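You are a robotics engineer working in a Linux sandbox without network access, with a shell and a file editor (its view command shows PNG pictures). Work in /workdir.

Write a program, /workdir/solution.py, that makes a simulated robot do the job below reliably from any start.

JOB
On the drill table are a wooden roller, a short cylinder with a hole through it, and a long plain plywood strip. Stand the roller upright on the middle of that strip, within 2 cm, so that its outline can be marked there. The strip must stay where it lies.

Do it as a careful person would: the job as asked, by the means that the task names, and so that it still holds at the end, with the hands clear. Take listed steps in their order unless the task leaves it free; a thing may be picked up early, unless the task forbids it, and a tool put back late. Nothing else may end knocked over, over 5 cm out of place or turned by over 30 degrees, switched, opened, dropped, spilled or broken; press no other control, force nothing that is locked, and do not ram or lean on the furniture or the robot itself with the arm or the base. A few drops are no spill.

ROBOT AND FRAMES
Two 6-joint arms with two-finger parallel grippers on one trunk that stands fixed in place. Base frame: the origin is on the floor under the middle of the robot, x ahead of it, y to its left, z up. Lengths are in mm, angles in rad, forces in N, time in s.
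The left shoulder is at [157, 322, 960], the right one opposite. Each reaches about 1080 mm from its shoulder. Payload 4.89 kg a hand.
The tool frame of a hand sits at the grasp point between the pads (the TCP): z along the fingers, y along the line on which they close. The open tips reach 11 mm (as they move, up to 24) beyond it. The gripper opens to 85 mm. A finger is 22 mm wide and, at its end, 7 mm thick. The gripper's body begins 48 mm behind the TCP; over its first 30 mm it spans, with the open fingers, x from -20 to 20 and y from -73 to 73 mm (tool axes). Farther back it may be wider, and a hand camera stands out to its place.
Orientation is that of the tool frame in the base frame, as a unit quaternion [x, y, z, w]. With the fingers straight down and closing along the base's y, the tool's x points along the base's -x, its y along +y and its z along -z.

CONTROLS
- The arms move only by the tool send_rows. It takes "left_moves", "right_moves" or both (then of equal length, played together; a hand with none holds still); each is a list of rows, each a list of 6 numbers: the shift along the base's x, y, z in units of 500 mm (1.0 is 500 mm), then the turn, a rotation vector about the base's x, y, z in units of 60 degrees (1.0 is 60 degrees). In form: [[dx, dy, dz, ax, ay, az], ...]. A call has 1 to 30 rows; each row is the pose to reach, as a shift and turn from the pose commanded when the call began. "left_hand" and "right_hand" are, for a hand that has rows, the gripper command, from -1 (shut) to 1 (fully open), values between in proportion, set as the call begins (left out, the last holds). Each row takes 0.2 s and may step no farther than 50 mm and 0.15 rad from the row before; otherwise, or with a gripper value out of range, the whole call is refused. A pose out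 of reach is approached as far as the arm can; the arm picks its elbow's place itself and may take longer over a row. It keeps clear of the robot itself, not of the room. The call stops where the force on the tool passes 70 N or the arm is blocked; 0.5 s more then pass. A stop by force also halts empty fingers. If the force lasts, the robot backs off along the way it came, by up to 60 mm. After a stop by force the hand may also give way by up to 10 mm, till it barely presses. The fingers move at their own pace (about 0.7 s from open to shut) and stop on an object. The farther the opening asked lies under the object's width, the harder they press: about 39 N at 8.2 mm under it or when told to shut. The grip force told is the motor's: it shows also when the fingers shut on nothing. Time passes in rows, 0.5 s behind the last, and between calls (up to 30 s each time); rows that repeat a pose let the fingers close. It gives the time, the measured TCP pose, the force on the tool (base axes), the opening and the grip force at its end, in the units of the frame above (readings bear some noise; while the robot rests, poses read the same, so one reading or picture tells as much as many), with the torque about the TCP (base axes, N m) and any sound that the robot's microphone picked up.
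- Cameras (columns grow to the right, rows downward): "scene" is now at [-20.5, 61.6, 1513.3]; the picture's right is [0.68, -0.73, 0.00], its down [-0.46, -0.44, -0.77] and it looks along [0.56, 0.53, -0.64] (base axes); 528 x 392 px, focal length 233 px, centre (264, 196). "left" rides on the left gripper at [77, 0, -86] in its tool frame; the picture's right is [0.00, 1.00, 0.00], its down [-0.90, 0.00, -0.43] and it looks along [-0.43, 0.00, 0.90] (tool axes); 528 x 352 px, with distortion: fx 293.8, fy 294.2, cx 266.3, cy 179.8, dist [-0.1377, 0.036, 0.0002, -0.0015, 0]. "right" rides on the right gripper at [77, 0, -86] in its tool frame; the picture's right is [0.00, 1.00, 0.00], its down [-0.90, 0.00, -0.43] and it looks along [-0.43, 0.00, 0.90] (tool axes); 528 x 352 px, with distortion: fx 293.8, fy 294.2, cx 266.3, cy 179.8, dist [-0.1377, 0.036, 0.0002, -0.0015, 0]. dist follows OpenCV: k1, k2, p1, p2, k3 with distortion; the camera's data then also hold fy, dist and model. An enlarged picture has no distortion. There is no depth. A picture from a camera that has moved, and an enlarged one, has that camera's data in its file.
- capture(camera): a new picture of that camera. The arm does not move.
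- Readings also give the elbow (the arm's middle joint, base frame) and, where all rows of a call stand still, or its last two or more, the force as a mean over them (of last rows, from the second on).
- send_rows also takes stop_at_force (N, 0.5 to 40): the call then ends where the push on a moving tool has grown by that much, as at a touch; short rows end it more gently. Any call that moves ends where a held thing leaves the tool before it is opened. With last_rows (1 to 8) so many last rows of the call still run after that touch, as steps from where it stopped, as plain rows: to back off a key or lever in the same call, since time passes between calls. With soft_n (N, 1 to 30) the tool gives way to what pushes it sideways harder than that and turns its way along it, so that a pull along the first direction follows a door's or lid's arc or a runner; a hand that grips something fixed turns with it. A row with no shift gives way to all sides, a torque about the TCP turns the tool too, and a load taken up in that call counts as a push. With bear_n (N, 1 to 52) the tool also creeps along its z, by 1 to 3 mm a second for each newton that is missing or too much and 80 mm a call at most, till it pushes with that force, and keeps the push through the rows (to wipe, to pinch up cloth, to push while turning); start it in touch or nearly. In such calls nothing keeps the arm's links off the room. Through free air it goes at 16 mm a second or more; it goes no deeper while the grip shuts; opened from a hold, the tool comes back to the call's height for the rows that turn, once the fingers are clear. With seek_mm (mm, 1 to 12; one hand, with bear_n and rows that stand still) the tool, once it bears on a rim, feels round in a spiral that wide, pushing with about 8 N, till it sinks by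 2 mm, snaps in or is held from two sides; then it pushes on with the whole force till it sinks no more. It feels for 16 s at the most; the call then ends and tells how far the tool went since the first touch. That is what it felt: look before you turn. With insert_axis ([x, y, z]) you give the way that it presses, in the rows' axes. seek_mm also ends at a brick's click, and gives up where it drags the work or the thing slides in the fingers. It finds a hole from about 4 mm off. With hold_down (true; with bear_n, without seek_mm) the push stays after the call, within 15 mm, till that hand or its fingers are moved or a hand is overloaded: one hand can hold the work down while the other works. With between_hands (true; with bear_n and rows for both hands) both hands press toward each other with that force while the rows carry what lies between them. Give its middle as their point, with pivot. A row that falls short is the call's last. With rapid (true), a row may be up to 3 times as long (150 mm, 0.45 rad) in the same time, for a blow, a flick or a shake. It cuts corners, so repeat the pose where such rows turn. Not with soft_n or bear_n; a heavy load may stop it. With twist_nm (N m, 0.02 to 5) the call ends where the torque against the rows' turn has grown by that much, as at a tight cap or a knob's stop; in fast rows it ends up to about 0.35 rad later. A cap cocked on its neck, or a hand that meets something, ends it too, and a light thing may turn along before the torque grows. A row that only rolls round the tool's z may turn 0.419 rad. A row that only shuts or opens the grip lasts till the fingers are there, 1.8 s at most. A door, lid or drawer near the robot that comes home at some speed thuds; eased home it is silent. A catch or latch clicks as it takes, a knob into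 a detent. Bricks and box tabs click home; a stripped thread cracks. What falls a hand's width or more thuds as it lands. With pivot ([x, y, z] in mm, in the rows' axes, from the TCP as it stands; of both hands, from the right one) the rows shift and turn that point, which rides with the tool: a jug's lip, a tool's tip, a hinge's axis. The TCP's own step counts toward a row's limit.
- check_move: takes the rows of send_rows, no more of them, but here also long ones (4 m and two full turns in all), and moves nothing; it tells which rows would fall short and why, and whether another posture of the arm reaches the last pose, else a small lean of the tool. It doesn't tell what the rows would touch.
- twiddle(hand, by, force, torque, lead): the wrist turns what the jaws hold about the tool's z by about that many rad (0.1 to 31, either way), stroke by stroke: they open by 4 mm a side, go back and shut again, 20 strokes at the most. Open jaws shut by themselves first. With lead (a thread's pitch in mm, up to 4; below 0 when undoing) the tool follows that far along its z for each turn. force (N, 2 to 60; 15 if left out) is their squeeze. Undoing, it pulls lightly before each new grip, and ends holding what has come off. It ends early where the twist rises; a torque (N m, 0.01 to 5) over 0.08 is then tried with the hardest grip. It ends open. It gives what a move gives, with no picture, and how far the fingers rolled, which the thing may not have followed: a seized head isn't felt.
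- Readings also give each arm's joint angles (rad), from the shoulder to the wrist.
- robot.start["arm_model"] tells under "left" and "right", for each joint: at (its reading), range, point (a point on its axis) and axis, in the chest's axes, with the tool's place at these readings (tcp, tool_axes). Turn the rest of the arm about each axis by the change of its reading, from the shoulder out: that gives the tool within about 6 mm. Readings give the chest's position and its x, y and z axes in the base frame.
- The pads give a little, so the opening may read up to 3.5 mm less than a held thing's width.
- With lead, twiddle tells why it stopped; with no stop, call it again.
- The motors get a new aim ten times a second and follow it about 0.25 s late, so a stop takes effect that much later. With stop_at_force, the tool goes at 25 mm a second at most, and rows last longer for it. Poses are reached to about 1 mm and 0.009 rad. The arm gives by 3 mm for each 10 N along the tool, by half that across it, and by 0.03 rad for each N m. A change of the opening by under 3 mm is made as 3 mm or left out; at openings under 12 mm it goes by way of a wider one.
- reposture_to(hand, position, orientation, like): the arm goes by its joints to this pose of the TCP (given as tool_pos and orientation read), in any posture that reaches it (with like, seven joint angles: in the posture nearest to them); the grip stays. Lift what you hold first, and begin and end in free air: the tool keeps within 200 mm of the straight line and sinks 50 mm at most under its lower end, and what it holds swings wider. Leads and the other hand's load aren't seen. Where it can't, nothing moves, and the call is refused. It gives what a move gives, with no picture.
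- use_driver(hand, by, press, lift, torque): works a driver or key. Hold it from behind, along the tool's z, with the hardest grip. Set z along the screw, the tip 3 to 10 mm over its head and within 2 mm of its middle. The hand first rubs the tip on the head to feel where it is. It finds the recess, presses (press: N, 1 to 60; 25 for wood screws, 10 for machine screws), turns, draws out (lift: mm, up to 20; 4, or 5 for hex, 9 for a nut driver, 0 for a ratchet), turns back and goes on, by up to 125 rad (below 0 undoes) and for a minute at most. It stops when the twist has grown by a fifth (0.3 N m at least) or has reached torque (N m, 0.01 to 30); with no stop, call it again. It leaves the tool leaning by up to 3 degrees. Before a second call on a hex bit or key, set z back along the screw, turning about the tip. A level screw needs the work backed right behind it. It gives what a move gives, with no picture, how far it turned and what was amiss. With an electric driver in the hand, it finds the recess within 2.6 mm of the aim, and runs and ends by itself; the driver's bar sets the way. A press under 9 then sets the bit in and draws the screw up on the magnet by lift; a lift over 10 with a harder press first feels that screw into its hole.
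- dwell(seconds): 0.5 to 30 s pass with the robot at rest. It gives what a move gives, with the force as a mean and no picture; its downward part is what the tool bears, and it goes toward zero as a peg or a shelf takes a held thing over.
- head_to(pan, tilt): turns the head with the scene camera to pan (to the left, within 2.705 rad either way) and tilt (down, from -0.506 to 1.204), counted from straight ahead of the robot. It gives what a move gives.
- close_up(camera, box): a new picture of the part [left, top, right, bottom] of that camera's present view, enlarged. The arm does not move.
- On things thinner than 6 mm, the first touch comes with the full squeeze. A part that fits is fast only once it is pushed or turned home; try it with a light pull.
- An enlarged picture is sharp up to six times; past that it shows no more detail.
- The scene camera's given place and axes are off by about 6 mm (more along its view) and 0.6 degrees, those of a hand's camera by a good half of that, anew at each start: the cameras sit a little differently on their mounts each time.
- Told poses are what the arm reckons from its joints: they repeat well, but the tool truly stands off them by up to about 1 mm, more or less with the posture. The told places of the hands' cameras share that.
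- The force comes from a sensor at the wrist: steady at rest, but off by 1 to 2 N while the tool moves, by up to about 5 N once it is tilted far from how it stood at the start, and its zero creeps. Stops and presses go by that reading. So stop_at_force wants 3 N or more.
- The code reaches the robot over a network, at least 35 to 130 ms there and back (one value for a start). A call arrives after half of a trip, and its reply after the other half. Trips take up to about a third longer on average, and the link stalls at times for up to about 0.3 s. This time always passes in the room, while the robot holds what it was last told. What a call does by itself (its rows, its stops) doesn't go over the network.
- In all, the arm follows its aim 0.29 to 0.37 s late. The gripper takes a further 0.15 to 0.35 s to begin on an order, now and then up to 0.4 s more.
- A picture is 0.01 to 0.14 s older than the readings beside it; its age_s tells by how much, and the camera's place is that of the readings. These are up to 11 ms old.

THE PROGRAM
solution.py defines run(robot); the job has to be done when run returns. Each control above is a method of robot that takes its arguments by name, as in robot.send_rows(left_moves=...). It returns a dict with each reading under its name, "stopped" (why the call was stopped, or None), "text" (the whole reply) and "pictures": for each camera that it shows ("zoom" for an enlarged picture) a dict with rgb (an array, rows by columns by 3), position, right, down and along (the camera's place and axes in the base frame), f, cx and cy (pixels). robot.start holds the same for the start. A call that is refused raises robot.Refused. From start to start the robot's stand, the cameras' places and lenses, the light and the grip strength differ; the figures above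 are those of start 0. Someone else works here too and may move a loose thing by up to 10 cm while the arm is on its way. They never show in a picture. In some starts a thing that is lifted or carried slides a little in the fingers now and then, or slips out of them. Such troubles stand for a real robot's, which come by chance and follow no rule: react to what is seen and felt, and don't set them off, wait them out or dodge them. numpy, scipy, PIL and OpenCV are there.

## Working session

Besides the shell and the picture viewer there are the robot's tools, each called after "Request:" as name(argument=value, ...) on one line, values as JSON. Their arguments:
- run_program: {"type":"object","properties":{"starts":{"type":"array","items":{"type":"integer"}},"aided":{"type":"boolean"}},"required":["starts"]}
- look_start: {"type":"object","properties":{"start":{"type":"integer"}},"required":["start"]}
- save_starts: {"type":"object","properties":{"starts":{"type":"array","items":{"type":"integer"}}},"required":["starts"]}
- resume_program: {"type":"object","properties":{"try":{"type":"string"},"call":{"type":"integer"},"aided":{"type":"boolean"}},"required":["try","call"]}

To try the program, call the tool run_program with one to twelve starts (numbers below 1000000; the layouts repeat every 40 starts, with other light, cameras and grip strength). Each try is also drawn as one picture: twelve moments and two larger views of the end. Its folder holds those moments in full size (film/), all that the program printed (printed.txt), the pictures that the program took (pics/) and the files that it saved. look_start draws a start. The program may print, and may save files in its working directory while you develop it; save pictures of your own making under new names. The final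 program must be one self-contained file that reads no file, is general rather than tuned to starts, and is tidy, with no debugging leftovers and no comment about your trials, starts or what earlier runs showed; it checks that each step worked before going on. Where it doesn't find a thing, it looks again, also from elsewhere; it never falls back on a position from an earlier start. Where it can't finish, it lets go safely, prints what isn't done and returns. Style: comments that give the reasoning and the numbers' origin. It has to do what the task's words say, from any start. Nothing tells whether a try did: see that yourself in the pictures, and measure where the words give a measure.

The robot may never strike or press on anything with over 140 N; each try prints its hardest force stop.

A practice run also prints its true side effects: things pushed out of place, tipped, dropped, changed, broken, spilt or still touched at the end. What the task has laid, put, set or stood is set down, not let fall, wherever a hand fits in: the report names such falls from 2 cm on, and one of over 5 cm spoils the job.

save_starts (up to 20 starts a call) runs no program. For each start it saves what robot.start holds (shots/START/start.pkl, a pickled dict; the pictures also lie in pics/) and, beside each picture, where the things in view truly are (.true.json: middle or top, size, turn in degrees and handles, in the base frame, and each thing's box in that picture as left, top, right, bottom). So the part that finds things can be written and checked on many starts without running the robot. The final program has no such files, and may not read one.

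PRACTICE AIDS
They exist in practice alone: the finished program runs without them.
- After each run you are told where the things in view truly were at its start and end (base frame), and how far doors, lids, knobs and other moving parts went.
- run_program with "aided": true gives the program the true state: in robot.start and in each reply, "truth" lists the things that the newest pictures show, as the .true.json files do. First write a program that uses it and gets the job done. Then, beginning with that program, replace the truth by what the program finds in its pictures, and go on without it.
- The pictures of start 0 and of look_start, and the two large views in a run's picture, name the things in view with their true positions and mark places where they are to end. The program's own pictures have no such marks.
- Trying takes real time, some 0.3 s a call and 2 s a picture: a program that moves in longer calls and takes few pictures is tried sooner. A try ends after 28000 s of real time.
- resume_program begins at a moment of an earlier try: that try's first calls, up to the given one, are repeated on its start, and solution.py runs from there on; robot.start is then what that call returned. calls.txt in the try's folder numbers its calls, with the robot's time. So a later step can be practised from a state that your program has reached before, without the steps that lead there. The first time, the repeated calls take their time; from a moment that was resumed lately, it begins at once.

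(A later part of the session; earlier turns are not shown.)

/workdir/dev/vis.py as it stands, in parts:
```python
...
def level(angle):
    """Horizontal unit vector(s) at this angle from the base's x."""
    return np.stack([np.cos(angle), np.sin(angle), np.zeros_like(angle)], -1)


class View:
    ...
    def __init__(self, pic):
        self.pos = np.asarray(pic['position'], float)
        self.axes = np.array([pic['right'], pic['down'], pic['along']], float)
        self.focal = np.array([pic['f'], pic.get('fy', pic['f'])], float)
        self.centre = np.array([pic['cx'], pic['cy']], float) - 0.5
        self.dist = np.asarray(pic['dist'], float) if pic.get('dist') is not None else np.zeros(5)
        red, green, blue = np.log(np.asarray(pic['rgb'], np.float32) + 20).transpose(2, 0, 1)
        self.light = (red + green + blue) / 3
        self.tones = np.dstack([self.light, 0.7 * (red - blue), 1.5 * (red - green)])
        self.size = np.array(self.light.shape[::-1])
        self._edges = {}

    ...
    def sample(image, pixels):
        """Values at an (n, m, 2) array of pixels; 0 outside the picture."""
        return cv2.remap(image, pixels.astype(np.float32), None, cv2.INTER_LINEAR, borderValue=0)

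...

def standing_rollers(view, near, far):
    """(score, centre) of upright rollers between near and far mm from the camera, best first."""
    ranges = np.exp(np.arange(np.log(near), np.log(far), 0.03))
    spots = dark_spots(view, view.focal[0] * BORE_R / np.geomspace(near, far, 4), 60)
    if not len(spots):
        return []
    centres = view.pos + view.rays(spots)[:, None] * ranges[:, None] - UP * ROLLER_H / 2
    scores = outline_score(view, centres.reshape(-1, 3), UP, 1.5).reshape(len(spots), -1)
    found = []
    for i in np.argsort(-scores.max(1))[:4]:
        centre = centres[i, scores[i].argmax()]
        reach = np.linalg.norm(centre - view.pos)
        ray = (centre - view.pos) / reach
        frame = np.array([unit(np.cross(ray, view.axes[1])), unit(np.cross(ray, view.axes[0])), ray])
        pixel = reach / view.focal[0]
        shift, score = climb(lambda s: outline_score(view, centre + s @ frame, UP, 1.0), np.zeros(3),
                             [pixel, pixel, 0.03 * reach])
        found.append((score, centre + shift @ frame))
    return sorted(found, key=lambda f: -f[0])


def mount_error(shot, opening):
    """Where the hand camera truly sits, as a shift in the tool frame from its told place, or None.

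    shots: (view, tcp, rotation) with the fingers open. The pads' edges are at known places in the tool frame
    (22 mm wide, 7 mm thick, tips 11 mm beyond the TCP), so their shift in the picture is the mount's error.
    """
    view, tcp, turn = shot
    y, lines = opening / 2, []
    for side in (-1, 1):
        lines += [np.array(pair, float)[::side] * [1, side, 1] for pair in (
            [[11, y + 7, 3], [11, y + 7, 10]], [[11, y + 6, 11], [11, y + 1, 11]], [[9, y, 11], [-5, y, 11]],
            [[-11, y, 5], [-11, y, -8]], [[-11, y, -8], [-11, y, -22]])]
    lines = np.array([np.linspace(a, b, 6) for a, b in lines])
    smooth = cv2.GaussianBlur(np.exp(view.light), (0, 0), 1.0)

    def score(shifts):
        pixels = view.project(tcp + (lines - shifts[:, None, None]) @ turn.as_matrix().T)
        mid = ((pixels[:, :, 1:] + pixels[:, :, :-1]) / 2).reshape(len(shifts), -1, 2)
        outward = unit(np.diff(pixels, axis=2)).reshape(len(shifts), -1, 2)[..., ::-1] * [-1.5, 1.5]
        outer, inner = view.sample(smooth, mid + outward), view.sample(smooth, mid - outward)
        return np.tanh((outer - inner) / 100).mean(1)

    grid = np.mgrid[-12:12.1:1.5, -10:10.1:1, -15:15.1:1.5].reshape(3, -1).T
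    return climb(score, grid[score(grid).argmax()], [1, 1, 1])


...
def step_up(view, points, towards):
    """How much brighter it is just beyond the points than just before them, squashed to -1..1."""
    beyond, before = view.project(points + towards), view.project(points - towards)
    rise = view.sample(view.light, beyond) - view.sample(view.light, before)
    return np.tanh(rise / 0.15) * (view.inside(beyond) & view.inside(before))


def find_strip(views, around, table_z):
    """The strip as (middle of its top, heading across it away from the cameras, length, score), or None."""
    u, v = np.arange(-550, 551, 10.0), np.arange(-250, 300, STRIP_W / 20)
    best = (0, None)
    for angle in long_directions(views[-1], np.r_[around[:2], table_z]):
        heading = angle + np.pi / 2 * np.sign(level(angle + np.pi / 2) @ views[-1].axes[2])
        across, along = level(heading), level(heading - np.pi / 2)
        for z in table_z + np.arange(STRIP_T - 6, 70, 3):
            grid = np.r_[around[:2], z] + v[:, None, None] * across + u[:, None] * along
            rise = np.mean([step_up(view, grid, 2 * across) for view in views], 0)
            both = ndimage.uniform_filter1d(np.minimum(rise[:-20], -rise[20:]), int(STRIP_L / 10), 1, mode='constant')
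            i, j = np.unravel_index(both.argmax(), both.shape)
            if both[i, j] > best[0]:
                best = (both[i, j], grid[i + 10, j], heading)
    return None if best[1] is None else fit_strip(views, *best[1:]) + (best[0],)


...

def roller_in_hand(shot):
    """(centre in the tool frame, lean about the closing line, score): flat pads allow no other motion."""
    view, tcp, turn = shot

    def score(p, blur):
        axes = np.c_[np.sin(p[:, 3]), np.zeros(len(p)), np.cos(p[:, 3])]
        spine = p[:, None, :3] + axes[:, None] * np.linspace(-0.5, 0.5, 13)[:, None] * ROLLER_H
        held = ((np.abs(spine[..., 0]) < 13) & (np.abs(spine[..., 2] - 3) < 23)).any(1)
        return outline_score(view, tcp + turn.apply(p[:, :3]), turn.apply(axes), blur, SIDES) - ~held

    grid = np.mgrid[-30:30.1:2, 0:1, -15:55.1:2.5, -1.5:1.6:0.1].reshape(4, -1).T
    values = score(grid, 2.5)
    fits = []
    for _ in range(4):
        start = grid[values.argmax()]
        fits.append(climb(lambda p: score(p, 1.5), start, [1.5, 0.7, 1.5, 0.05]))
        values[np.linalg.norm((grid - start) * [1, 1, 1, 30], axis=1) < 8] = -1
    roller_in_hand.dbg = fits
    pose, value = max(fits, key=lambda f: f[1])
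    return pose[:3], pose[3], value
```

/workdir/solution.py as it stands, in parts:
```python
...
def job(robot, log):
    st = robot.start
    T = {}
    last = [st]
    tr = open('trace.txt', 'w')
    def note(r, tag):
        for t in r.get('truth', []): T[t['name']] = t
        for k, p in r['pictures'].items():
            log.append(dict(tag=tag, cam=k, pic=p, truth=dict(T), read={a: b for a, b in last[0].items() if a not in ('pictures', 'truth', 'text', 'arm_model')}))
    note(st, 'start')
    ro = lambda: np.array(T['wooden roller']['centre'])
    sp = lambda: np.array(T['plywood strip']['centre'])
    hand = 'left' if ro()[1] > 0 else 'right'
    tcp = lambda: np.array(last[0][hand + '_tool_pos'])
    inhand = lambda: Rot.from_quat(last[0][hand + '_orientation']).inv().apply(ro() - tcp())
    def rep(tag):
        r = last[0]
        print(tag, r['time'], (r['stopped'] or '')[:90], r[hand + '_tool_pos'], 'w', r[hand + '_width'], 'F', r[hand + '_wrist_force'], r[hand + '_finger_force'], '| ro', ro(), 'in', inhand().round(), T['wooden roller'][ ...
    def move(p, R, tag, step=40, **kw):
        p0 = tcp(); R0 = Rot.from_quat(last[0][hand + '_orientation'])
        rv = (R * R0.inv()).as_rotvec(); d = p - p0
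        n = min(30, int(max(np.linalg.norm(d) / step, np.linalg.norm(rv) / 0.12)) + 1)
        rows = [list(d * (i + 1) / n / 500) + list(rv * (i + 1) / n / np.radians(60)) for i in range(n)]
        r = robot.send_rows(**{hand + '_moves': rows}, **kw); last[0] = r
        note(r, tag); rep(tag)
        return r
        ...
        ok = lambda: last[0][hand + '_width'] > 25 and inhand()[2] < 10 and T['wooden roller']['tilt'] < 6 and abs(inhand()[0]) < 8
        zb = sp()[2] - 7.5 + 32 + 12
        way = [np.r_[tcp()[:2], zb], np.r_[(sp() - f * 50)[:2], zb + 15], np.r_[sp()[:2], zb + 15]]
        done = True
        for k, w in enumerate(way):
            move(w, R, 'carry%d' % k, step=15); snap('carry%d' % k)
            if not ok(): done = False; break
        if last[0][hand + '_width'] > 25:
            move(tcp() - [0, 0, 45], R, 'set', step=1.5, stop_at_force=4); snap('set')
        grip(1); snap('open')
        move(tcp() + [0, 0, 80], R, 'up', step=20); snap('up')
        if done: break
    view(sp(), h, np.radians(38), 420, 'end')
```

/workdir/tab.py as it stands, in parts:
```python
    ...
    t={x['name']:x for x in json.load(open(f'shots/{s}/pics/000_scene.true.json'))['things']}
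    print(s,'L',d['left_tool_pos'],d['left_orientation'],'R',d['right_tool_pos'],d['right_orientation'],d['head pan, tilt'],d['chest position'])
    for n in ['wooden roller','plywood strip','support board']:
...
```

```bash
cd /workdir; cat > dev/main.py <<'E'
"""Stand the wooden roller upright on the middle of the plywood strip.

The head camera finds the roller; the nearer hand's camera then measures roller and strip by fitting their outlines.
The roller is taken from above, watched in the fingers on its way, set down by touch, and the result is measured
again. Whatever is found amiss (roller moved, slid, dropped or toppled) is put right from fresh pictures.
Lengths are in mm and angles in rad, in the base frame unless said otherwise.
"""
from collections import namedtuple

import cv2
import numpy as np
from scipy import ndimage
from scipy.spatial.transform import Rotation

# The workpieces' own sizes. They serve to recognise them; where they are is always measured.
ROLLER_R, ROLLER_H, BORE_R, BEVEL = 17.5, 60.0, 5.0, 0.8
STRIP_L, STRIP_W, STRIP_T = 533.0, 38.0, 15.0

# The hand, from its data sheet.
CAMERA_AT = np.array([77.0, 0.0, -86.0])    # in the tool frame
CAMERA_PITCH = np.arcsin(0.43)              # between the camera's view and the fingers
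OPENING = 85.0
TIP_REACH = 24.0                            # the most that the fingertips reach beyond the TCP

GRIP_DEPTH = 26.0   # TCP under the roller's top: near its centre of mass, with the tips 10 mm over its foot
CLEARANCE = 15.0    # foot over the strip while carried: well over the measuring error, yet a fall stays under 50 mm
TOLERANCE = 12.0    # the job allows 20 mm; the rest is left for the error of the measurement
SEEN = 0.46         # outline score from which the roller counts as seen: a true match gives about 0.6, clutter 0.3
UP = np.array([0.0, 0.0, 1.0])

Roller = namedtuple('Roller', 'centre axis')
Strip = namedtuple('Strip', 'middle heading')   # middle of its top face; heading across it, away from the robot
Hold = namedtuple('Hold', 'centre lean')        # the roller in the tool frame; lean is about the closing line


class GiveUp(Exception):
    """The job cannot be finished; the text says why."""


def unit(v):
    return v / np.maximum(np.linalg.norm(v, axis=-1, keepdims=True), 1e-9)


def level(angle):
    """Horizontal unit vector(s) at this angle from the base's x."""
    return np.stack([np.cos(angle), np.sin(angle), np.zeros_like(angle)], -1)


def bearing(v):
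    return np.arctan2(v[1], v[0])


def wrap(angle, period):
    return (angle + period / 2) % period - period / 2


def attitude(heading, tilt=0.0, roll=0.0):
    """Fingers down with the camera looking along heading, then swung forward by tilt and rolled about their axis."""
    return Rotation.from_euler('ZYZ', [heading, np.pi - tilt, roll])


def climb(score, start, spread, rounds=8, tries=120):
    """Maximise a vectorised score near start, by sampling a cloud that shrinks onto the best samples."""
    rng = np.random.default_rng(0)
    best, shape = np.asarray(start, float), np.diag(np.asarray(spread, float))
    for _ in range(rounds):
        cloud = np.vstack([best, best + rng.standard_normal((tries, len(best))) @ shape])
        values = score(cloud)
        elite = cloud[np.argsort(-values)[:tries // 8]]
        cover = 0.6 * (elite - best).T @ (elite - best) / len(elite) + 0.2 * shape.T @ shape
        best, shape = elite[0], np.linalg.cholesky(cover + 1e-12 * np.eye(len(best))).T
    return best, values.max()


def peaks(grid, values, scale, count):
    """The best rows of grid, each at least 1 away from the better ones when divided by scale."""
    values = values.copy()
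    for _ in range(count):
        row = grid[values.argmax()]
        values[np.linalg.norm((grid - row) / scale, axis=1) < 1] = -np.inf
        yield row


# ---------------------------------------------------------------- pictures

class View:
    """A picture with its camera. Colours are kept as logarithms, in which exposure and cast are mere offsets."""

    def __init__(self, picture, tcp=None, turn=None):
        self.tcp, self.turn = tcp, turn
        self.told = self.pos = np.asarray(picture['position'], float)
        self.axes = np.array([picture['right'], picture['down'], picture['along']], float)
        self.focal = np.array([picture['f'], picture.get('fy', picture['f'])], float)
        self.centre = np.array([picture['cx'], picture['cy']], float) - 0.5
        self.dist = np.zeros(5) if picture.get('dist') is None else np.asarray(picture['dist'], float)
        # Adding 20 keeps the grain of dark parts from growing into edges.
        red, green, blue = np.log(np.asarray(picture['rgb'], np.float32) + 20).transpose(2, 0, 1)
        self.light = (red + green + blue) / 3
        self.tones = np.dstack([self.light, 0.7 * (red - blue), 1.5 * (red - green)])
        self.size = np.array(self.light.shape[::-1])
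        self._edges = {}

    def remount(self, shift):
        """Move a hand's camera from its told place by a shift in the tool frame."""
        self.pos = self.told + self.turn.apply(shift)

    def project(self, points):
        p = (points - self.pos) @ self.axes.T
        x, y = (p[..., i] / np.maximum(p[..., 2], 1.0) for i in (0, 1))
        k1, k2, p1, p2, k3 = self.dist
        r2 = np.minimum(x * x + y * y, 2.0)     # beyond the picture's corners the lens polynomial means nothing
        gain = 1 + r2 * (k1 + r2 * (k2 + r2 * k3))
        return np.stack([x * gain + 2 * p1 * x * y + p2 * (r2 + 2 * x * x),
                         y * gain + 2 * p2 * x * y + p1 * (r2 + 2 * y * y)], -1) * self.focal + self.centre

    def rays(self, pixels):
        flat = (np.reshape(pixels, (-1, 1, 2)).astype(float) - self.centre) / self.focal
        xy = cv2.undistortPoints(flat, np.eye(3), self.dist).reshape(-1, 2)
        return unit(np.c_[xy, np.ones(len(xy))] @ self.axes)

    def on_plane(self, pixels, z):
        rays = self.rays(pixels)
        return self.pos + rays * ((z - self.pos[2]) / np.minimum(rays[:, 2], -0.05))[:, None]

    def inside(self, pixels):
        return np.all((pixels >= 1) & (pixels <= self.size - 2), axis=-1)

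    @staticmethod
    def sample(image, pixels):
        """Values at an (n, m, 2) array of pixels; 0 outside the picture."""
        return cv2.remap(image, pixels.astype(np.float32), None, cv2.INTER_LINEAR, borderValue=0)

    def edges(self, blur):
        """Edge normals as doubled-angle vectors. Their length levels off at 1, so that wood on wood counts too."""
        if blur not in self._edges:
            smooth = cv2.GaussianBlur(self.tones, (0, 0), blur)
            gx, gy = (cv2.Sobel(smooth, cv2.CV_32F, *order, scale=1 / 8) for order in ((1, 0), (0, 1)))
            xx, yy, xy = (gx * gx).sum(2), (gy * gy).sum(2), (gx * gy).sum(2)
            power = xx + yy + 1e-12
            strength = np.sqrt(power) / (np.sqrt(power) + 0.02 / blur)      # half at a step of about 5 %
            strength *= np.sqrt(power / cv2.dilate(power, np.ones((3, 3), np.uint8)))   # peak on the edge's crest
            self._edges[blur] = np.dstack([xx - yy, 2 * xy]) * (strength / power)[..., None]
        return self._edges[blur]

    def step_up(self, points, towards):
        """How much brighter it is just beyond the points than just before them, squashed to -1..1."""
        beyond, before = self.project(points + towards), self.project(points - towards)
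        rise = self.sample(self.light, beyond) - self.sample(self.light, before)
        return np.tanh(rise / 0.15) * (self.inside(beyond) & self.inside(before))


def mount_error(view):
    """(shift, score): where a hand's camera truly sits, from its told place, in the tool frame.

    The told place is off by several mm, as much as the pads can spare. But the open fingers' edges are known
    (22 mm wide, 7 mm thick, tips 11 mm beyond the TCP), so their shift in the picture shows the error. This
    wants something bright behind the dark fingers; the score is then over 0.5, otherwise about 0.25.
    """
    y = OPENING / 2
    outline = np.array([[[11, y + 7, 3], [11, y + 7, 10]], [[11, y + 6, 11], [11, y + 1, 11]], [[9, y, 11], [-5, y, 11]],
                        [[-11, y, 5], [-11, y, -8]], [[-11, y, -8], [-11, y, -22]]])
    lines = np.array([np.linspace(a, b, 6) for a, b in np.vstack([outline, outline[:, ::-1] * [1, -1, 1]])])
    grey = cv2.GaussianBlur(np.exp(view.light), (0, 0), 1.0)
    origin = view.tcp + view.pos - view.told

    def score(shifts):
        pixels = view.project(origin + (lines - shifts[:, None, None]) @ view.turn.as_matrix().T)
        mid = ((pixels[:, :, 1:] + pixels[:, :, :-1]) / 2).reshape(len(shifts), -1, 2)
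        outward = unit(np.diff(pixels, axis=2)).reshape(len(shifts), -1, 2)[..., ::-1] * [-1.5, 1.5]
        return np.tanh((view.sample(grey, mid + outward) - view.sample(grey, mid - outward)) / 100).mean(1)

    grid = np.mgrid[-12:12.1:1.5, -10:10.1:1, -15:15.1:1.5].reshape(3, -1).T
    return climb(score, grid[score(grid).argmax()], [1, 1, 1])


# ---------------------------------------------------------------- the roller

def outline_score(view, centres, axes, blur):
    """How well the picture shows the roller at each of these poses: about 0 for not at all, 1 at the most."""
    centres, axes = np.broadcast_arrays(np.atleast_2d(centres), np.atleast_2d(axes))
    if len(centres) > 2000:
        return np.concatenate([outline_score(view, centres[i:i + 2000], axes[i:i + 2000], blur)
                               for i in range(0, len(centres), 2000)])
    # A frame on the roller: a points to the end nearer the camera, e1 across the barrel toward the camera.
    sight = view.pos - centres
    a = axes * np.where((sight * axes).sum(1) < 0, -1, 1)[:, None]
    along = (sight * a).sum(1)
    aside = sight - a * along[:, None]
    e1 = unit(aside + 1e-6)
    e2 = np.cross(a, e1)
    graze = np.arccos(ROLLER_R / np.maximum(np.linalg.norm(aside, axis=1), ROLLER_R))[:, None]
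    face_on = np.clip((along - ROLLER_H / 2) / np.linalg.norm(sight, axis=1) / 0.25, 0, 1)[:, None]

    def curve(radius, angle, height):
        angle, height = np.broadcast_arrays(angle, height)
        return view.project(centres[:, None] + a[:, None] * height[..., None] + radius * (
            e1[:, None] * np.cos(angle)[..., None] + e2[:, None] * np.sin(angle)[..., None]))

    rim, end = ROLLER_R - BEVEL, np.full_like(graze, ROLLER_H / 2)
    front, back = graze * np.linspace(-1, 1, 13), graze + (2 * np.pi - 2 * graze) * np.linspace(0, 1, 15)
    length = np.linspace(-1, 1, 9) * end
    # Both rims, the two sides and the bore, which is the most telling part and counts double.
    parts = [(curve(rim, front, end), 1), (curve(rim, back, end), face_on), (curve(rim, front, -end), 1),
             (curve(ROLLER_R, graze, length), 1), (curve(ROLLER_R, -graze, length), 1),
             (curve(BORE_R, np.linspace(0, 2 * np.pi, 13), end), 2 * face_on)]
    mid = np.concatenate([(c[:, 1:] + c[:, :-1]) / 2 for c, _ in parts], 1)
    step = np.concatenate([np.diff(c, axis=1) for c, _ in parts], 1)
    weight = np.linalg.norm(step, axis=2) * np.concatenate([np.ones(c[:, 1:].shape[:2]) * w for c, w in parts], 1)
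    tx, ty = unit(step).transpose(2, 0, 1)
    normals = view.sample(view.edges(blur), mid)
    match = normals[..., 0] * (ty * ty - tx * tx) - normals[..., 1] * 2 * tx * ty
    # The barrel is smooth, so an edge that runs across it speaks against the pose.
    barrel = [view.sample(view.tones, curve(ROLLER_R, graze * k, 0.7 * length)) for k in (-0.4, 0, 0.4)]
    uneven = np.mean([np.linalg.norm(np.diff(b, axis=1), axis=2).max(1) for b in barrel], 0)
    return (match * weight).sum(1) / (weight.sum(1) + 1e-9) - 0.6 * np.clip(uneven - 0.1, 0, 0.3)


def dark_spots(view, radii, count):
    """Pixels of spots with about these radii that are darker than all round them, as the bore is."""
    depths = []
    for radius in radii:
        smooth = cv2.GaussianBlur(view.light, (0, 0), max(0.6, 0.35 * radius))
        reach = max(2, round(2.1 * radius))     # midway between bore and rim
        ring = cv2.circle(np.zeros((2 * reach + 1,) * 2, np.uint8), (reach, reach), reach, 1)
        depths.append(cv2.erode(smooth, ring) - smooth)
    depth = np.max(depths, 0)
    rows, cols = np.nonzero((depth == ndimage.maximum_filter(depth, 7)) & (depth > 0.12))
    return np.c_[cols, rows][np.argsort(-depth[rows, cols])[:count]]


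def standing_roller(view, near, far, plausible):
    """(score, centre) of the likeliest upright roller near..far from the camera. Its size gives the range."""
    spots = dark_spots(view, view.focal[0] * BORE_R / np.geomspace(near, far, 4), 80)
    found = [(0.0, None)]
    if len(spots):
        ranges = np.exp(np.arange(np.log(near), np.log(far), 0.03))
        centres = view.pos + view.rays(spots)[:, None] * ranges[:, None] - UP * ROLLER_H / 2
        scores = np.where(plausible(centres), outline_score(view, centres.reshape(-1, 3), UP, 1.5).reshape(len(spots), -1), 0)
        for i in np.argsort(-scores.max(1))[:4]:
            if scores[i].max() > 0.1:
                centre = centres[i, scores[i].argmax()]
                ray = centre - view.pos
                # Steps of a pixel across the line of sight and of 3 % along it.
                frame = np.vstack([np.cross(ray, view.axes[:2]) / view.focal[0], 0.03 * ray])
                shift, score = climb(lambda s: outline_score(view, centre + s @ frame, UP, 1.0), np.zeros(3), np.ones(3))
                found.append((score, centre + shift @ frame))
    return max(found, key=lambda f: f[0])


def fit_roller(views, roller):
    """(score, Roller): a rough pose of a lying or leaning roller, refined in all five freedoms."""
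    frame = np.linalg.svd(roller.axis[None])[2][1:]

    def score(p, blur):
        axes = unit(roller.axis + p[:, 3:] @ frame)
        return np.mean([outline_score(view, roller.centre + p[:, :3], axes, blur) for view in views], 0)

    pose, _ = climb(lambda p: score(p, 2.0), np.zeros(5), [3, 3, 5, 0.12, 0.12], rounds=6)
    pose, value = climb(lambda p: score(p, 1.0), pose, [1, 1, 2, 0.04, 0.04])
    return value, Roller(roller.centre + pose[:3], unit(roller.axis + pose[3:] @ frame))


def lying_roller(views, around, table_z):
    """(score, Roller) of the likeliest lying roller: searched in the last view, then confirmed in them all."""
    view = views[-1]
    pixels = np.mgrid[10:view.size[0] - 10:4, 10:view.size[1] - 10:4].reshape(2, -1).T
    # It may lie on the table or on the boards and the strip, which rise up to 35 mm over it.
    heights = table_z + ROLLER_R + np.arange(-3, 42, 3.0)
    spots = view.on_plane(pixels, heights.mean())
    spots = spots[np.linalg.norm((spots - around)[:, :2], axis=1) < 300]
    if not len(spots):
        return 0.0, None
    yaws = np.arange(12) * np.pi / 12
    scores = np.array([outline_score(view, spots, level(yaw), 2.0) for yaw in yaws])
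    found = []
    for row in peaks(np.c_[spots, yaws[scores.argmax(0)]], scores.max(0), [14, 14, 14, np.inf], 12):
        centres = view.pos + np.outer((heights - view.pos[2]) / (row[2] - view.pos[2]), row[:3] - view.pos)
        best = np.sum([outline_score(v, centres, level(row[3]), 2.0) for v in views], 0).argmax()
        found.append(fit_roller(views, Roller(centres[best], level(row[3]))))
    return max(found, key=lambda f: f[0])


def roller_in_hand(view):
    """(score, Hold). Between flat pads the roller can only slide along them and lean about the closing line."""
    def score(p, blur):
        axes = np.c_[np.sin(p[:, 3]), np.zeros(len(p)), np.cos(p[:, 3])]
        spine = p[:, None, :3] + axes[:, None] * np.linspace(-0.5, 0.5, 13)[:, None] * ROLLER_H
        on_pads = ((np.abs(spine[..., 0]) < 13) & (np.abs(spine[..., 2] - 3) < 23)).any(1)
        return outline_score(view, view.tcp + view.turn.apply(p[:, :3]), view.turn.apply(axes), blur) - ~on_pads

    grid = np.mgrid[-30:30.1:2, 0:1, -15:55.1:2.5, -1.5:1.65:0.1].reshape(4, -1).T
    fits = [climb(lambda p: score(p, 1.5), start, [1.5, 0.7, 1.5, 0.05])
            for start in peaks(grid, score(grid, 2.5), [8, 8, 8, 0.25], 5)]
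    pose, value = max(fits, key=lambda f: f[1])
    return value, Hold(pose[:3], wrap(pose[3], np.pi))


# ---------------------------------------------------------------- the strip

def long_directions(view, around):
    """The three commonest directions of long level edges near a point."""
    lines = cv2.createLineSegmentDetector().detect(np.clip((view.light - 3) * 95, 0, 255).astype(np.uint8))[0]
    if lines is None:
        return []
    ends = view.on_plane(lines, around[2]).reshape(-1, 2, 3)
    step = ends[:, 1] - ends[:, 0]
    angle, length = bearing(step.T), np.linalg.norm(step, axis=1)
    weight = np.minimum(length, 300) ** 2 * (length > 60) * (np.linalg.norm(ends.mean(1) - around, axis=1) < 400)
    off = wrap(angle[None] - angle[:, None], np.pi)
    found = []
    while weight.any() and len(found) < 3:
        votes = (np.abs(off) < 0.02) * weight
        i = votes.sum(1).argmax()
        found.append(angle[i] + votes[i] @ off[i] / votes[i].sum())
        weight = weight * (np.abs(off[i]) > 0.05)
    return found


def search_strip(views, around, table_z):
    """The rough Strip, or None: a long bright band of its width, at the height where all views agree on it.

    Its top is lit from above and so brighter than its own front face and than what lies behind it.
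    """
    width = 20      # grid steps across the strip
    u, v = np.arange(-550, 551, 10.0), np.arange(-250, 300, STRIP_W / width)
    best, strip = 0.5, None
    for angle in long_directions(views[-1], np.r_[around[:2], table_z]):
        heading = bearing(level(angle + np.pi / 2) * np.sign(level(angle + np.pi / 2) @ views[-1].axes[2]))
        across, along = level(heading), level(heading - np.pi / 2)
        for z in table_z + np.arange(0, 70, 3):
            grid = np.r_[around[:2], z] + v[:, None, None] * across + u[:, None] * along
            rise = np.mean([view.step_up(grid, 2 * across) for view in views], 0)
            band = ndimage.uniform_filter1d(np.minimum(rise[:-width], -rise[width:]), int(STRIP_L / 10), 1, mode='constant')
            i, j = np.unravel_index(band.argmax(), band.shape)
            if band[i, j] > best:
                best, strip = band[i, j], Strip(grid[i + width // 2, j], heading)
    return strip


def measure_strip(views, strip):
    """(Strip, whole): its long edges fitted, its middle from both ends; whole tells that both ends were seen."""
    def sides(p):
        across, along = level(strip.heading + p[:, 2:]), level(strip.heading + p[:, 2:] - np.pi / 2)
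        spine = (strip.middle + across * p[:, :1, None] + UP * p[:, 1:2, None]
                 + along * np.linspace(-0.42, 0.42, 40)[:, None] * STRIP_L)
        return np.mean([side * view.step_up(spine - side * across * STRIP_W / 2, 1.2 * across).mean(1)
                        for view in views for side in (1, -1)], 0)

    (shift, rise, turn), score = climb(sides, np.zeros(3), [3, 3, 0.005], rounds=10)
    middle, heading = strip.middle + level(strip.heading) * shift + UP * rise, strip.heading + turn
    across, along = level(heading), level(heading - np.pi / 2)
    # An end is where the front edge stops and a step to darker runs across the top. That holds for a free end
    # as for one that butts on a block. Only the front half of the top is used, as things may overhang the back.
    u = np.arange(-0.8 * STRIP_L, 0.8 * STRIP_L)
    front = (middle - across * STRIP_W / 2 + u[:, None] * along)[None]
    top = front + np.arange(3, 16, 3)[:, None, None] * across
    edge = np.mean([view.step_up(front, 2.5 * across)[0] for view in views], 0)
    cut = np.mean([view.step_up(top, 3 * along).mean(0) for view in views], 0)
    run = np.cumsum(np.clip(edge, 0, 0.6) - 0.25) / 25
    gain = (cut - run)[:, None] + (run - cut)[None] - np.abs(u[None] - u[:, None] - STRIP_L) / 40
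    i, j = np.unravel_index(gain.argmax(), gain.shape)
    whole = score > 0.6 and min(cut[i], -cut[j]) > 0.3 and abs(u[j] - u[i] - STRIP_L) < 16
    return Strip(middle + along * (u[i] + u[j]) / 2, heading), whole


def strip_offset(view, strip):
    """How far across the strip's front edge is from where it was measured, seen from close by; None if it is gone."""
    across, along = level(strip.heading), level(strip.heading - np.pi / 2)
    shifts = np.arange(-8, 8.1, 0.5)
    front = strip.middle + (shifts[:, None, None] - STRIP_W / 2) * across + np.arange(-110, 111, 5.0)[:, None] * along
    rise = view.step_up(front, 0.8 * across).mean(1)
    return shifts[rise.argmax()] if rise.max() > 0.3 else None


# ---------------------------------------------------------------- the hand

class Hand:
    """One arm. Its attitude is steered by (heading, tilt, roll), so that a half turn has a definite way round."""

    def __init__(self, robot, name):
        self.robot, self.name, self.state = robot, name, robot.start
        self.base = np.add(robot.start['chest position'], robot.start['arm_model'][name]['point'][0])
        self.aim = np.array([bearing(self.turn.apply([-1, 0, 0])), 0.0, 0.0])
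        self.mount, self.mount_score = np.zeros(3), 0.4

    def reading(self, what):
        return self.state[f'{self.name}_{what}']

    @property
    def tcp(self):
        return np.array(self.reading('tool_pos'), float)

    @property
    def turn(self):
        return Rotation.from_quat(self.reading('orientation'))

    @property
    def holding(self):
        return self.reading('finger_force') > 5 and self.reading('width') > ROLLER_R

    def go(self, tcp, aim=None, step=35.0, touch=None):
        """Move straight, by step mm a row (0.2 s). With touch (N), stop at that push. True if it got there."""
        aim = self.aim if aim is None else np.r_[aim, 0, 0][:3]
        start, slack = self.tcp, (self.turn * attitude(*self.aim).inv()).as_rotvec()
        swing = np.abs(aim - self.aim).sum() + np.linalg.norm(slack)
        share = np.linspace(0, 1, 2 + int(max(np.linalg.norm(tcp - start) / step, swing / 0.12)))
        places = start + np.outer(share, tcp - start)
        turns = [Rotation.from_rotvec(slack * (1 - s)) * attitude(*(self.aim + s * (aim - self.aim))) for s in share]
        self.aim = aim
        options = {} if touch is None else {'stop_at_force': touch}
        for first in range(0, len(share) - 1, 25):      # 25 rows of 0.12 rad stay under half a turn
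            rows = [[*((places[i] - places[first]) / 500), *((turns[i] * turns[first].inv()).as_rotvec() * 3 / np.pi)]
                    for i in range(first + 1, min(first + 26, len(share)))]
            self.state = self.robot.send_rows(**{self.name + '_moves': np.array(rows).tolist()}, **options)
            if self.state['stopped']:
                return False
        return np.linalg.norm(self.tcp - tcp) < 5 and (self.turn * turns[-1].inv()).magnitude() < 0.05

    def rise_to(self, z):
        if self.tcp[2] < z - 3:
            self.go(np.r_[self.tcp[:2], z], step=20)

    def grip(self, opening):
        """Set the opening (0 shuts with full force) and wait till the fingers are there or press on something."""
        for _ in range(3):
            self.state = self.robot.send_rows(**{self.name + '_moves': [[0.0] * 6],
                                                 self.name + '_hand': 2 * opening / OPENING - 1})
            if abs(self.reading('width') - opening) < 3 or (opening == 0 and self.reading('finger_force') > 15):
                return

    def look(self):
        view = View(self.robot.capture(camera=self.name)['pictures'][self.name], self.tcp, self.turn)
        view.remount(self.mount)
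        return view

    def look_at(self, point, heading, pitch, distance):
        """A picture of point from that distance, looking along heading and pitch up from straight down."""
        aim = (heading, pitch - CAMERA_PITCH)
        camera = point - distance * (level(heading) * np.sin(pitch) - UP * np.cos(pitch))
        self.go(camera - attitude(*aim).apply(CAMERA_AT), aim)
        return self.look()

    def calibrate(self, view):
        """Keep the best measurement so far of the camera's mount. The fingers must be fully open."""
        shift, score = mount_error(view)
        if score > self.mount_score:
            self.mount, self.mount_score = shift, score
        view.remount(self.mount)

    def draw_back(self):
        """Pull the hand in toward its shoulder, through room that its own forearm already takes up."""
        out = (self.tcp - self.base) * [1, 1, 0]
        if np.linalg.norm(out) > 440:
            self.go(self.tcp - out + 420 * unit(out))


# ---------------------------------------------------------------- the job

class Job:
    def __init__(self, robot):
        self.robot = robot
        self.hands = [Hand(robot, name) for name in ('left', 'right')]
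        self.hand = self.table_z = self.strip = None
        self.last_seen = None       # the roller's centre
        self.strip_views = []

    def do(self):
        self.last_seen = self.spot_roller()
        self.hand, idle = sorted(self.hands, key=lambda hand: np.linalg.norm(hand.base - self.last_seen))
        idle.draw_back()
        self.hand.grip(OPENING)
        self.first_survey()
        roller = self.survey()
        for _ in range(8):
            if self.in_place(roller):
                return np.linalg.norm((roller.centre - self.strip.middle)[:2])
            if self.pick_standing(roller) if roller.axis[2] == 1 else self.pick_lying(roller):
                self.carry()
            self.let_go()
            roller = self.survey()
        if not self.in_place(roller):
            raise GiveUp('the roller would not stay on the middle of the strip')
        return np.linalg.norm((roller.centre - self.strip.middle)[:2])

    def in_place(self, roller):
        off = roller.centre - UP * ROLLER_H / 2 - self.strip.middle
        # Across, its foot must be well on the strip; in height, nearer the strip's top than its underside.
        return (roller.axis[2] == 1 and np.linalg.norm(off[:2]) < TOLERANCE
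                and abs(off @ level(self.strip.heading)) < 8 and abs(off[2]) < STRIP_T / 2)

    # ---- looking

    def spot_roller(self):
        """The roller's centre to within some 20 mm, from the head camera."""
        def in_reach(points):
            return (np.abs(points[..., 2] - self.hands[0].base[2]) < 500) & np.any(
                [np.linalg.norm(points - hand.base, axis=-1) < 1080 for hand in self.hands], 0)

        def zoom(pixel, times):
            corner = np.clip(pixel - wide.size / times / 2, 0, wide.size * (1 - 1 / times))
            box = np.r_[corner, corner + wide.size / times].astype(int).tolist()
            return View(self.robot.close_up(camera='scene', box=box)['pictures']['zoom'])

        # At full width the roller is about 8 px across, so the view is gone through in overlapping threefold
        # enlargements, from the middle out. If that fails the hands may hide it, or the head looks elsewhere.
        tiles = sorted(((i, j) for i in (-1, 0, 1) for j in (-1, 0, 1)), key=lambda t: abs(t[0]) + abs(t[1]))
        wide = View(self.robot.start['pictures']['scene'])
        pan, tilt = self.robot.start['head pan, tilt']
        for head in (None, (pan, tilt), (0.0, 0.7), (0.9, 0.7), (-0.9, 0.7)):
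            if head:
                for hand in self.hands:
                    hand.draw_back()
                self.robot.head_to(pan=head[0], tilt=head[1])
                wide = View(self.robot.capture(camera='scene')['pictures']['scene'])
            for tile in tiles:
                score, centre = standing_roller(zoom(wide.size * (0.5 + 0.27 * np.array(tile)), 3), 550, 1700, in_reach)
                if score > 0.8 * SEEN:
                    distance = np.linalg.norm(centre - wide.pos)
                    score, centre = standing_roller(zoom(wide.project(centre), 6), 0.8 * distance, 1.2 * distance, in_reach)
                    if score > SEEN:
                        return centre
        raise GiveUp('the roller is not to be seen')

    def see_standing(self, view):
        """The centre of the upright roller in a hand's picture, or None."""
        def plausible(points):
            near = np.linalg.norm(points - self.last_seen, axis=-1) < 350
            if self.table_z is None:
                return near
            return near & (np.abs(points[..., 2] - ROLLER_H / 2 - self.table_z - 20) < 40)

        distance = np.linalg.norm(self.last_seen + UP * ROLLER_H / 2 - view.pos)
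        score, centre = standing_roller(view, 0.6 * distance, 1.6 * distance, plausible)
        if score < SEEN:
            return None
        self.last_seen = centre
        return centre

    def stereo(self, point, heading):
        """A flat and a steep picture of point, far enough off to show the whole strip clear of the fingers.

        The 170 mm between them give heights to about 2 mm. The hand stays 250 mm up and on the robot's side of
        the point, away from the drill.
        """
        return [self.hand.look_at(point, heading, 0.9, 470), self.hand.look_at(point, heading, 0.52, 430)]

    def first_survey(self):
        """Find the table's height under the roller, and roughly the strip."""
        heading = bearing(self.last_seen - self.hand.base * [1, 0.5, 1])
        for aside in (0.0, 0.35, -0.35):
            views = self.stereo(self.last_seen + 90 * level(heading), heading + aside)
            centres = [c for c in map(self.see_standing, views) if c is not None]
            if centres:
                self.table_z = np.mean(centres, 0)[2] - ROLLER_H / 2
                strip = search_strip(views, self.last_seen, self.table_z)
                if strip:
                    self.strip = measure_strip(views, strip)[0]
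                    return
        raise GiveUp('the %s is not to be seen from the hand' % ('roller' if self.table_z is None else 'strip'))

    def survey(self):
        """Measure the strip afresh, from square in front of it, and return the Roller."""
        for aside in (0.0, 0.25, -0.25):
            views = self.stereo(self.strip.middle, self.strip.heading + aside)
            strip = search_strip(views, self.strip.middle, self.table_z)
            if strip:
                self.strip, whole = measure_strip(views, strip)
                if whole:
                    self.strip_views = views
                    return self.find_roller(views)
        raise GiveUp('the ends of the strip are not to be seen')

    def find_roller(self, views):
        """The roller, standing or lying, in these views or else in others taken nearer and to either side."""
        across, along = level(self.strip.heading), level(self.strip.heading - np.pi / 2)
        for aside in (0, 100, -100, None):
            for view in views[::-1]:
                centre = self.see_standing(view)
                if centre is not None:
                    return Roller(self.refine_standing(views, centre), UP)
            score, roller = lying_roller(views, self.last_seen, self.table_z)
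            if score > SEEN:
                self.last_seen = roller.centre
                return roller
            if aside is not None:
                point = self.strip.middle + aside * along - 100 * across
                views = [self.hand.look_at(point, self.strip.heading, pitch, 330) for pitch in (0.85, 0.5)]
        raise GiveUp('the roller is no longer to be seen on the table')

    @staticmethod
    def refine_standing(views, centre):
        """Two views give a better range than the roller's size in one, unless it was moved between them."""
        better, score = climb(lambda c: np.mean([outline_score(view, c, UP, 1.0) for view in views], 0), centre, [2, 2, 3])
        return better if score > SEEN else centre

    def hold(self):
        """(Hold, view) of the roller in the shut fingers; the Hold is None if it is not there."""
        view = self.hand.look()
        if not self.hand.holding:
            return None, view
        score, hold = roller_in_hand(view)
        if score < 0.7 * SEEN:      # the pads and the gripper's shadow hide some of its outline
            return None, view
        self.last_seen = view.tcp + view.turn.apply(hold.centre)
        return hold, view

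    def calibrate(self, view):
        self.hand.calibrate(view)
        for earlier in self.strip_views:
            earlier.remount(self.hand.mount)
        self.strip = measure_strip(self.strip_views, self.strip)[0]

    # ---- handling

    def pick_standing(self, roller):
        """Take the upright roller from above; True once it is gripped.

        The fingers close along the strip, so they stay clear of the edges of the boards and the fence. As the
        roller may be moved at any time, it is measured again from 80 and from 25 mm over its top, and once more
        between the open fingers.
        """
        hand, aim, centre = self.hand, (self.strip.heading,), roller.centre
        for _ in range(5):
            for height in (80, 25):
                expected = centre
                hand.go(centre + UP * (ROLLER_H / 2 + height), aim, step=25)
                view = hand.look()
                self.calibrate(view)
                centre = self.see_standing(view)
                if centre is None:
                    return False
                if np.linalg.norm((centre - expected)[:2]) > 12:
                    break
            else:
                if hand.go(centre + UP * (ROLLER_H / 2 - GRIP_DEPTH), step=4, touch=6):
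                    there = climb(lambda c, view=hand.look(): outline_score(view, c, UP, 1.5), centre, [2, 2, 2])
                    if there[1] > 0.7 * SEEN and np.linalg.norm((there[0] - centre)[:2]) < 6:
                        hand.grip(0)
                        return hand.holding
            hand.rise_to(centre[2] + ROLLER_H / 2 + 80)
        return False

    def pick_lying(self, roller):
        return False

    def upright_pose(self, hold, foot):
        """(tcp, aim) at which the held roller stands upright with its foot at this point."""
        aim = (self.strip.heading, hold.lean)
        return foot + UP * ROLLER_H / 2 - attitude(*aim).apply(hold.centre), aim

    def carry(self):
        """Lift the roller, bring it over the strip's middle and set it down, looking at it after every leg."""
        hand, origin = self.hand, self.last_seen - UP * ROLLER_H / 2
        height = self.strip.middle[2] + CLEARANCE
        hand.go(hand.tcp + UP * (height - origin[2]), step=12)
        hold, view = self.hold()
        if hold and (hold.centre[2] > 18 or abs(hold.centre[0]) > 8):
            # It has slid toward the pads' edge. Better put it back and take it anew than carry it so.
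            return self.set_down(hold, origin)
        goal = self.strip.middle
        # The last leg begins with the roller's side 10 mm short of the strip and stops at a touch.
        short = goal - level(self.strip.heading) * (STRIP_W / 2 + ROLLER_R + 10)
        legs = [(origin + short) / 2, short, goal] if (short - origin) @ level(self.strip.heading) > 0 else [goal]
        for point in legs:
            if not hold:
                return
            tcp, aim = self.upright_pose(hold, np.r_[point[:2], height])
            hand.rise_to(tcp[2])
            hand.go(tcp, aim, step=12, touch=5 if point is goal else None)
            hold, view = self.hold()
        offset = strip_offset(view, self.strip)
        if hold and offset is not None:
            self.set_down(hold, goal + level(self.strip.heading) * offset)

    def set_down(self, hold, foot):
        """Lower the held roller, upright, onto this point till it is felt to stand."""
        hand = self.hand
        for _ in range(3):
            gap = self.last_seen[2] - ROLLER_H / 2 - foot[2]
            hand.go(*self.upright_pose(hold, foot + UP * max(gap, 6)), step=8)
            self.lower(max(gap, 6) + 8)
            hold = self.hold()[0]
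            if not hold:
                return
            off = self.last_seen - UP * ROLLER_H / 2 - foot
            if abs(hold.lean - hand.aim[1]) < 0.1 and np.linalg.norm(off[:2]) < 5 and off[2] < 5:
                return
            hand.go(hand.tcp + UP * 8, step=8)
            hold = self.hold()[0]
            if not hold:
                return

    def lower(self, depth):
        """Down till a touch. At 6 mm/s the arm's lag of a third of a second adds only some 6 N."""
        self.hand.go(self.hand.tcp - UP * depth, step=1.2, touch=4)

    def let_go(self):
        """Open the fingers, with whatever they hold resting on something, and rise clear of it."""
        hand = self.hand
        hand.grip(OPENING)
        hand.rise_to(self.last_seen[2] + ROLLER_H / 2 + 70)


def run(robot):
    job = Job(robot)
    try:
        print('Done: the roller stands upright on the strip, %.0f mm from its middle.' % job.do())
    except (GiveUp, robot.Refused) as why:
        if job.hand:
            job.let_go()
        print('Not done: the roller does not stand on the middle of the strip, as %s.' % why)
E
cat > dev/wrap.py <<'E'


# ======== practice-only wrapper: logs truth and pictures
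import pickle as _pk, sys as _sys, time as _time
_run = run
class _Spy:
    def __init__(s, robot):
        s.r, s.start, s.Refused = robot, robot.start, robot.Refused
        s.T, s.log, s.last, s.tr = {}, [], robot.start, open('trace.txt', 'w')
        s.hand = 'left'
        s.note(robot.start, 'start')
    def where(s):
        f, names = _sys._getframe(), []
        while f:
            if f.f_code.co_filename.endswith('solution.py') and f.f_code.co_name not in ('where', 'call', 'run', 'do', '<module>', 'go', 'look', '<lambda>', '<listcomp>'): names.append(f.f_code.co_name)
            f = f.f_back
        return '/'.join(names[::-1])
    def note(s, r, tag):
        for t in r.get('truth', []): s.T[t['name']] = t
        for k, p in r['pictures'].items():
            s.log.append(dict(tag=tag, cam=k, pic=p, truth={n: s.T[n] for n in ('wooden roller', 'plywood strip') if n in s.T}, read={a: b for a, b in s.last.items() if a not in ('pictures', 'truth', 'text', 'arm_model')}))
    def say(s, *a): print(*a, file=s.tr, flush=True)
    def __getattr__(s, name):
        def call(**kw):
            tag = s.where()
            if name == 'send_rows':
                s.hand = 'left' if 'left_moves' in kw else 'right'
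                _fault(s, tag, kw)
            r = getattr(s.r, name)(**kw)
            if name == 'send_rows': s.last = r
            s.note(r, tag)
            if name == 'send_rows':
                h = s.hand; t = s.T.get('wooden roller', {})
                ins = Rotation.from_quat(r[h + '_orientation']).inv().apply(np.subtract(t.get('centre', [0, 0, 0]), r[h + '_tool_pos'])).round()
                s.say(tag, r['time'], (r['stopped'] or '')[:110], np.round(r[h + '_tool_pos']), 'w', r[h + '_width'], 'F', r[h + '_wrist_force'], '| ro', t.get('centre'), t.get('tilt'), 'in', ins if np.abs(ins).max() < 70 else '')
            return r
        return call
def _fault(s, tag, kw): pass
def _traced(name, spy):
    f = globals()[name]
    def g(*a, **k):
        r = f(*a, **k)
        with np.printoptions(precision=2, suppress=True, legacy='1.25'):
            import re
            spy.say('    ', name, re.sub(r'(\.\d\d)\d+', r'\1', re.sub(r'array|\s+', '', repr(r))))
        return r
    globals()[name] = g
def run(robot):
    spy = _Spy(robot)
    for n in ('mount_error', 'standing_roller', 'lying_roller', 'roller_in_hand', 'measure_strip', 'strip_offset'): _traced(n, spy)
    try: _run(spy)
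    finally: _pk.dump(spy.log, open('log2.pkl', 'wb'))
E
cat dev/main.py dev/wrap.py > solution.py; python3 -c "
import sys; sys.path.insert(0,'dev')
from main import *
print(attitude(0).as_quat(), attitude(0.3,0.5).apply([0,0,1]), attitude(0.3,0.5).apply([1,0,0]))"
```

```text
[0.000000e+00 1.000000e+00 0.000000e+00 6.123234e-17] [ 0.45801271  0.14167993 -0.87758256] [-0.83838664 -0.25934338 -0.47942554]
```

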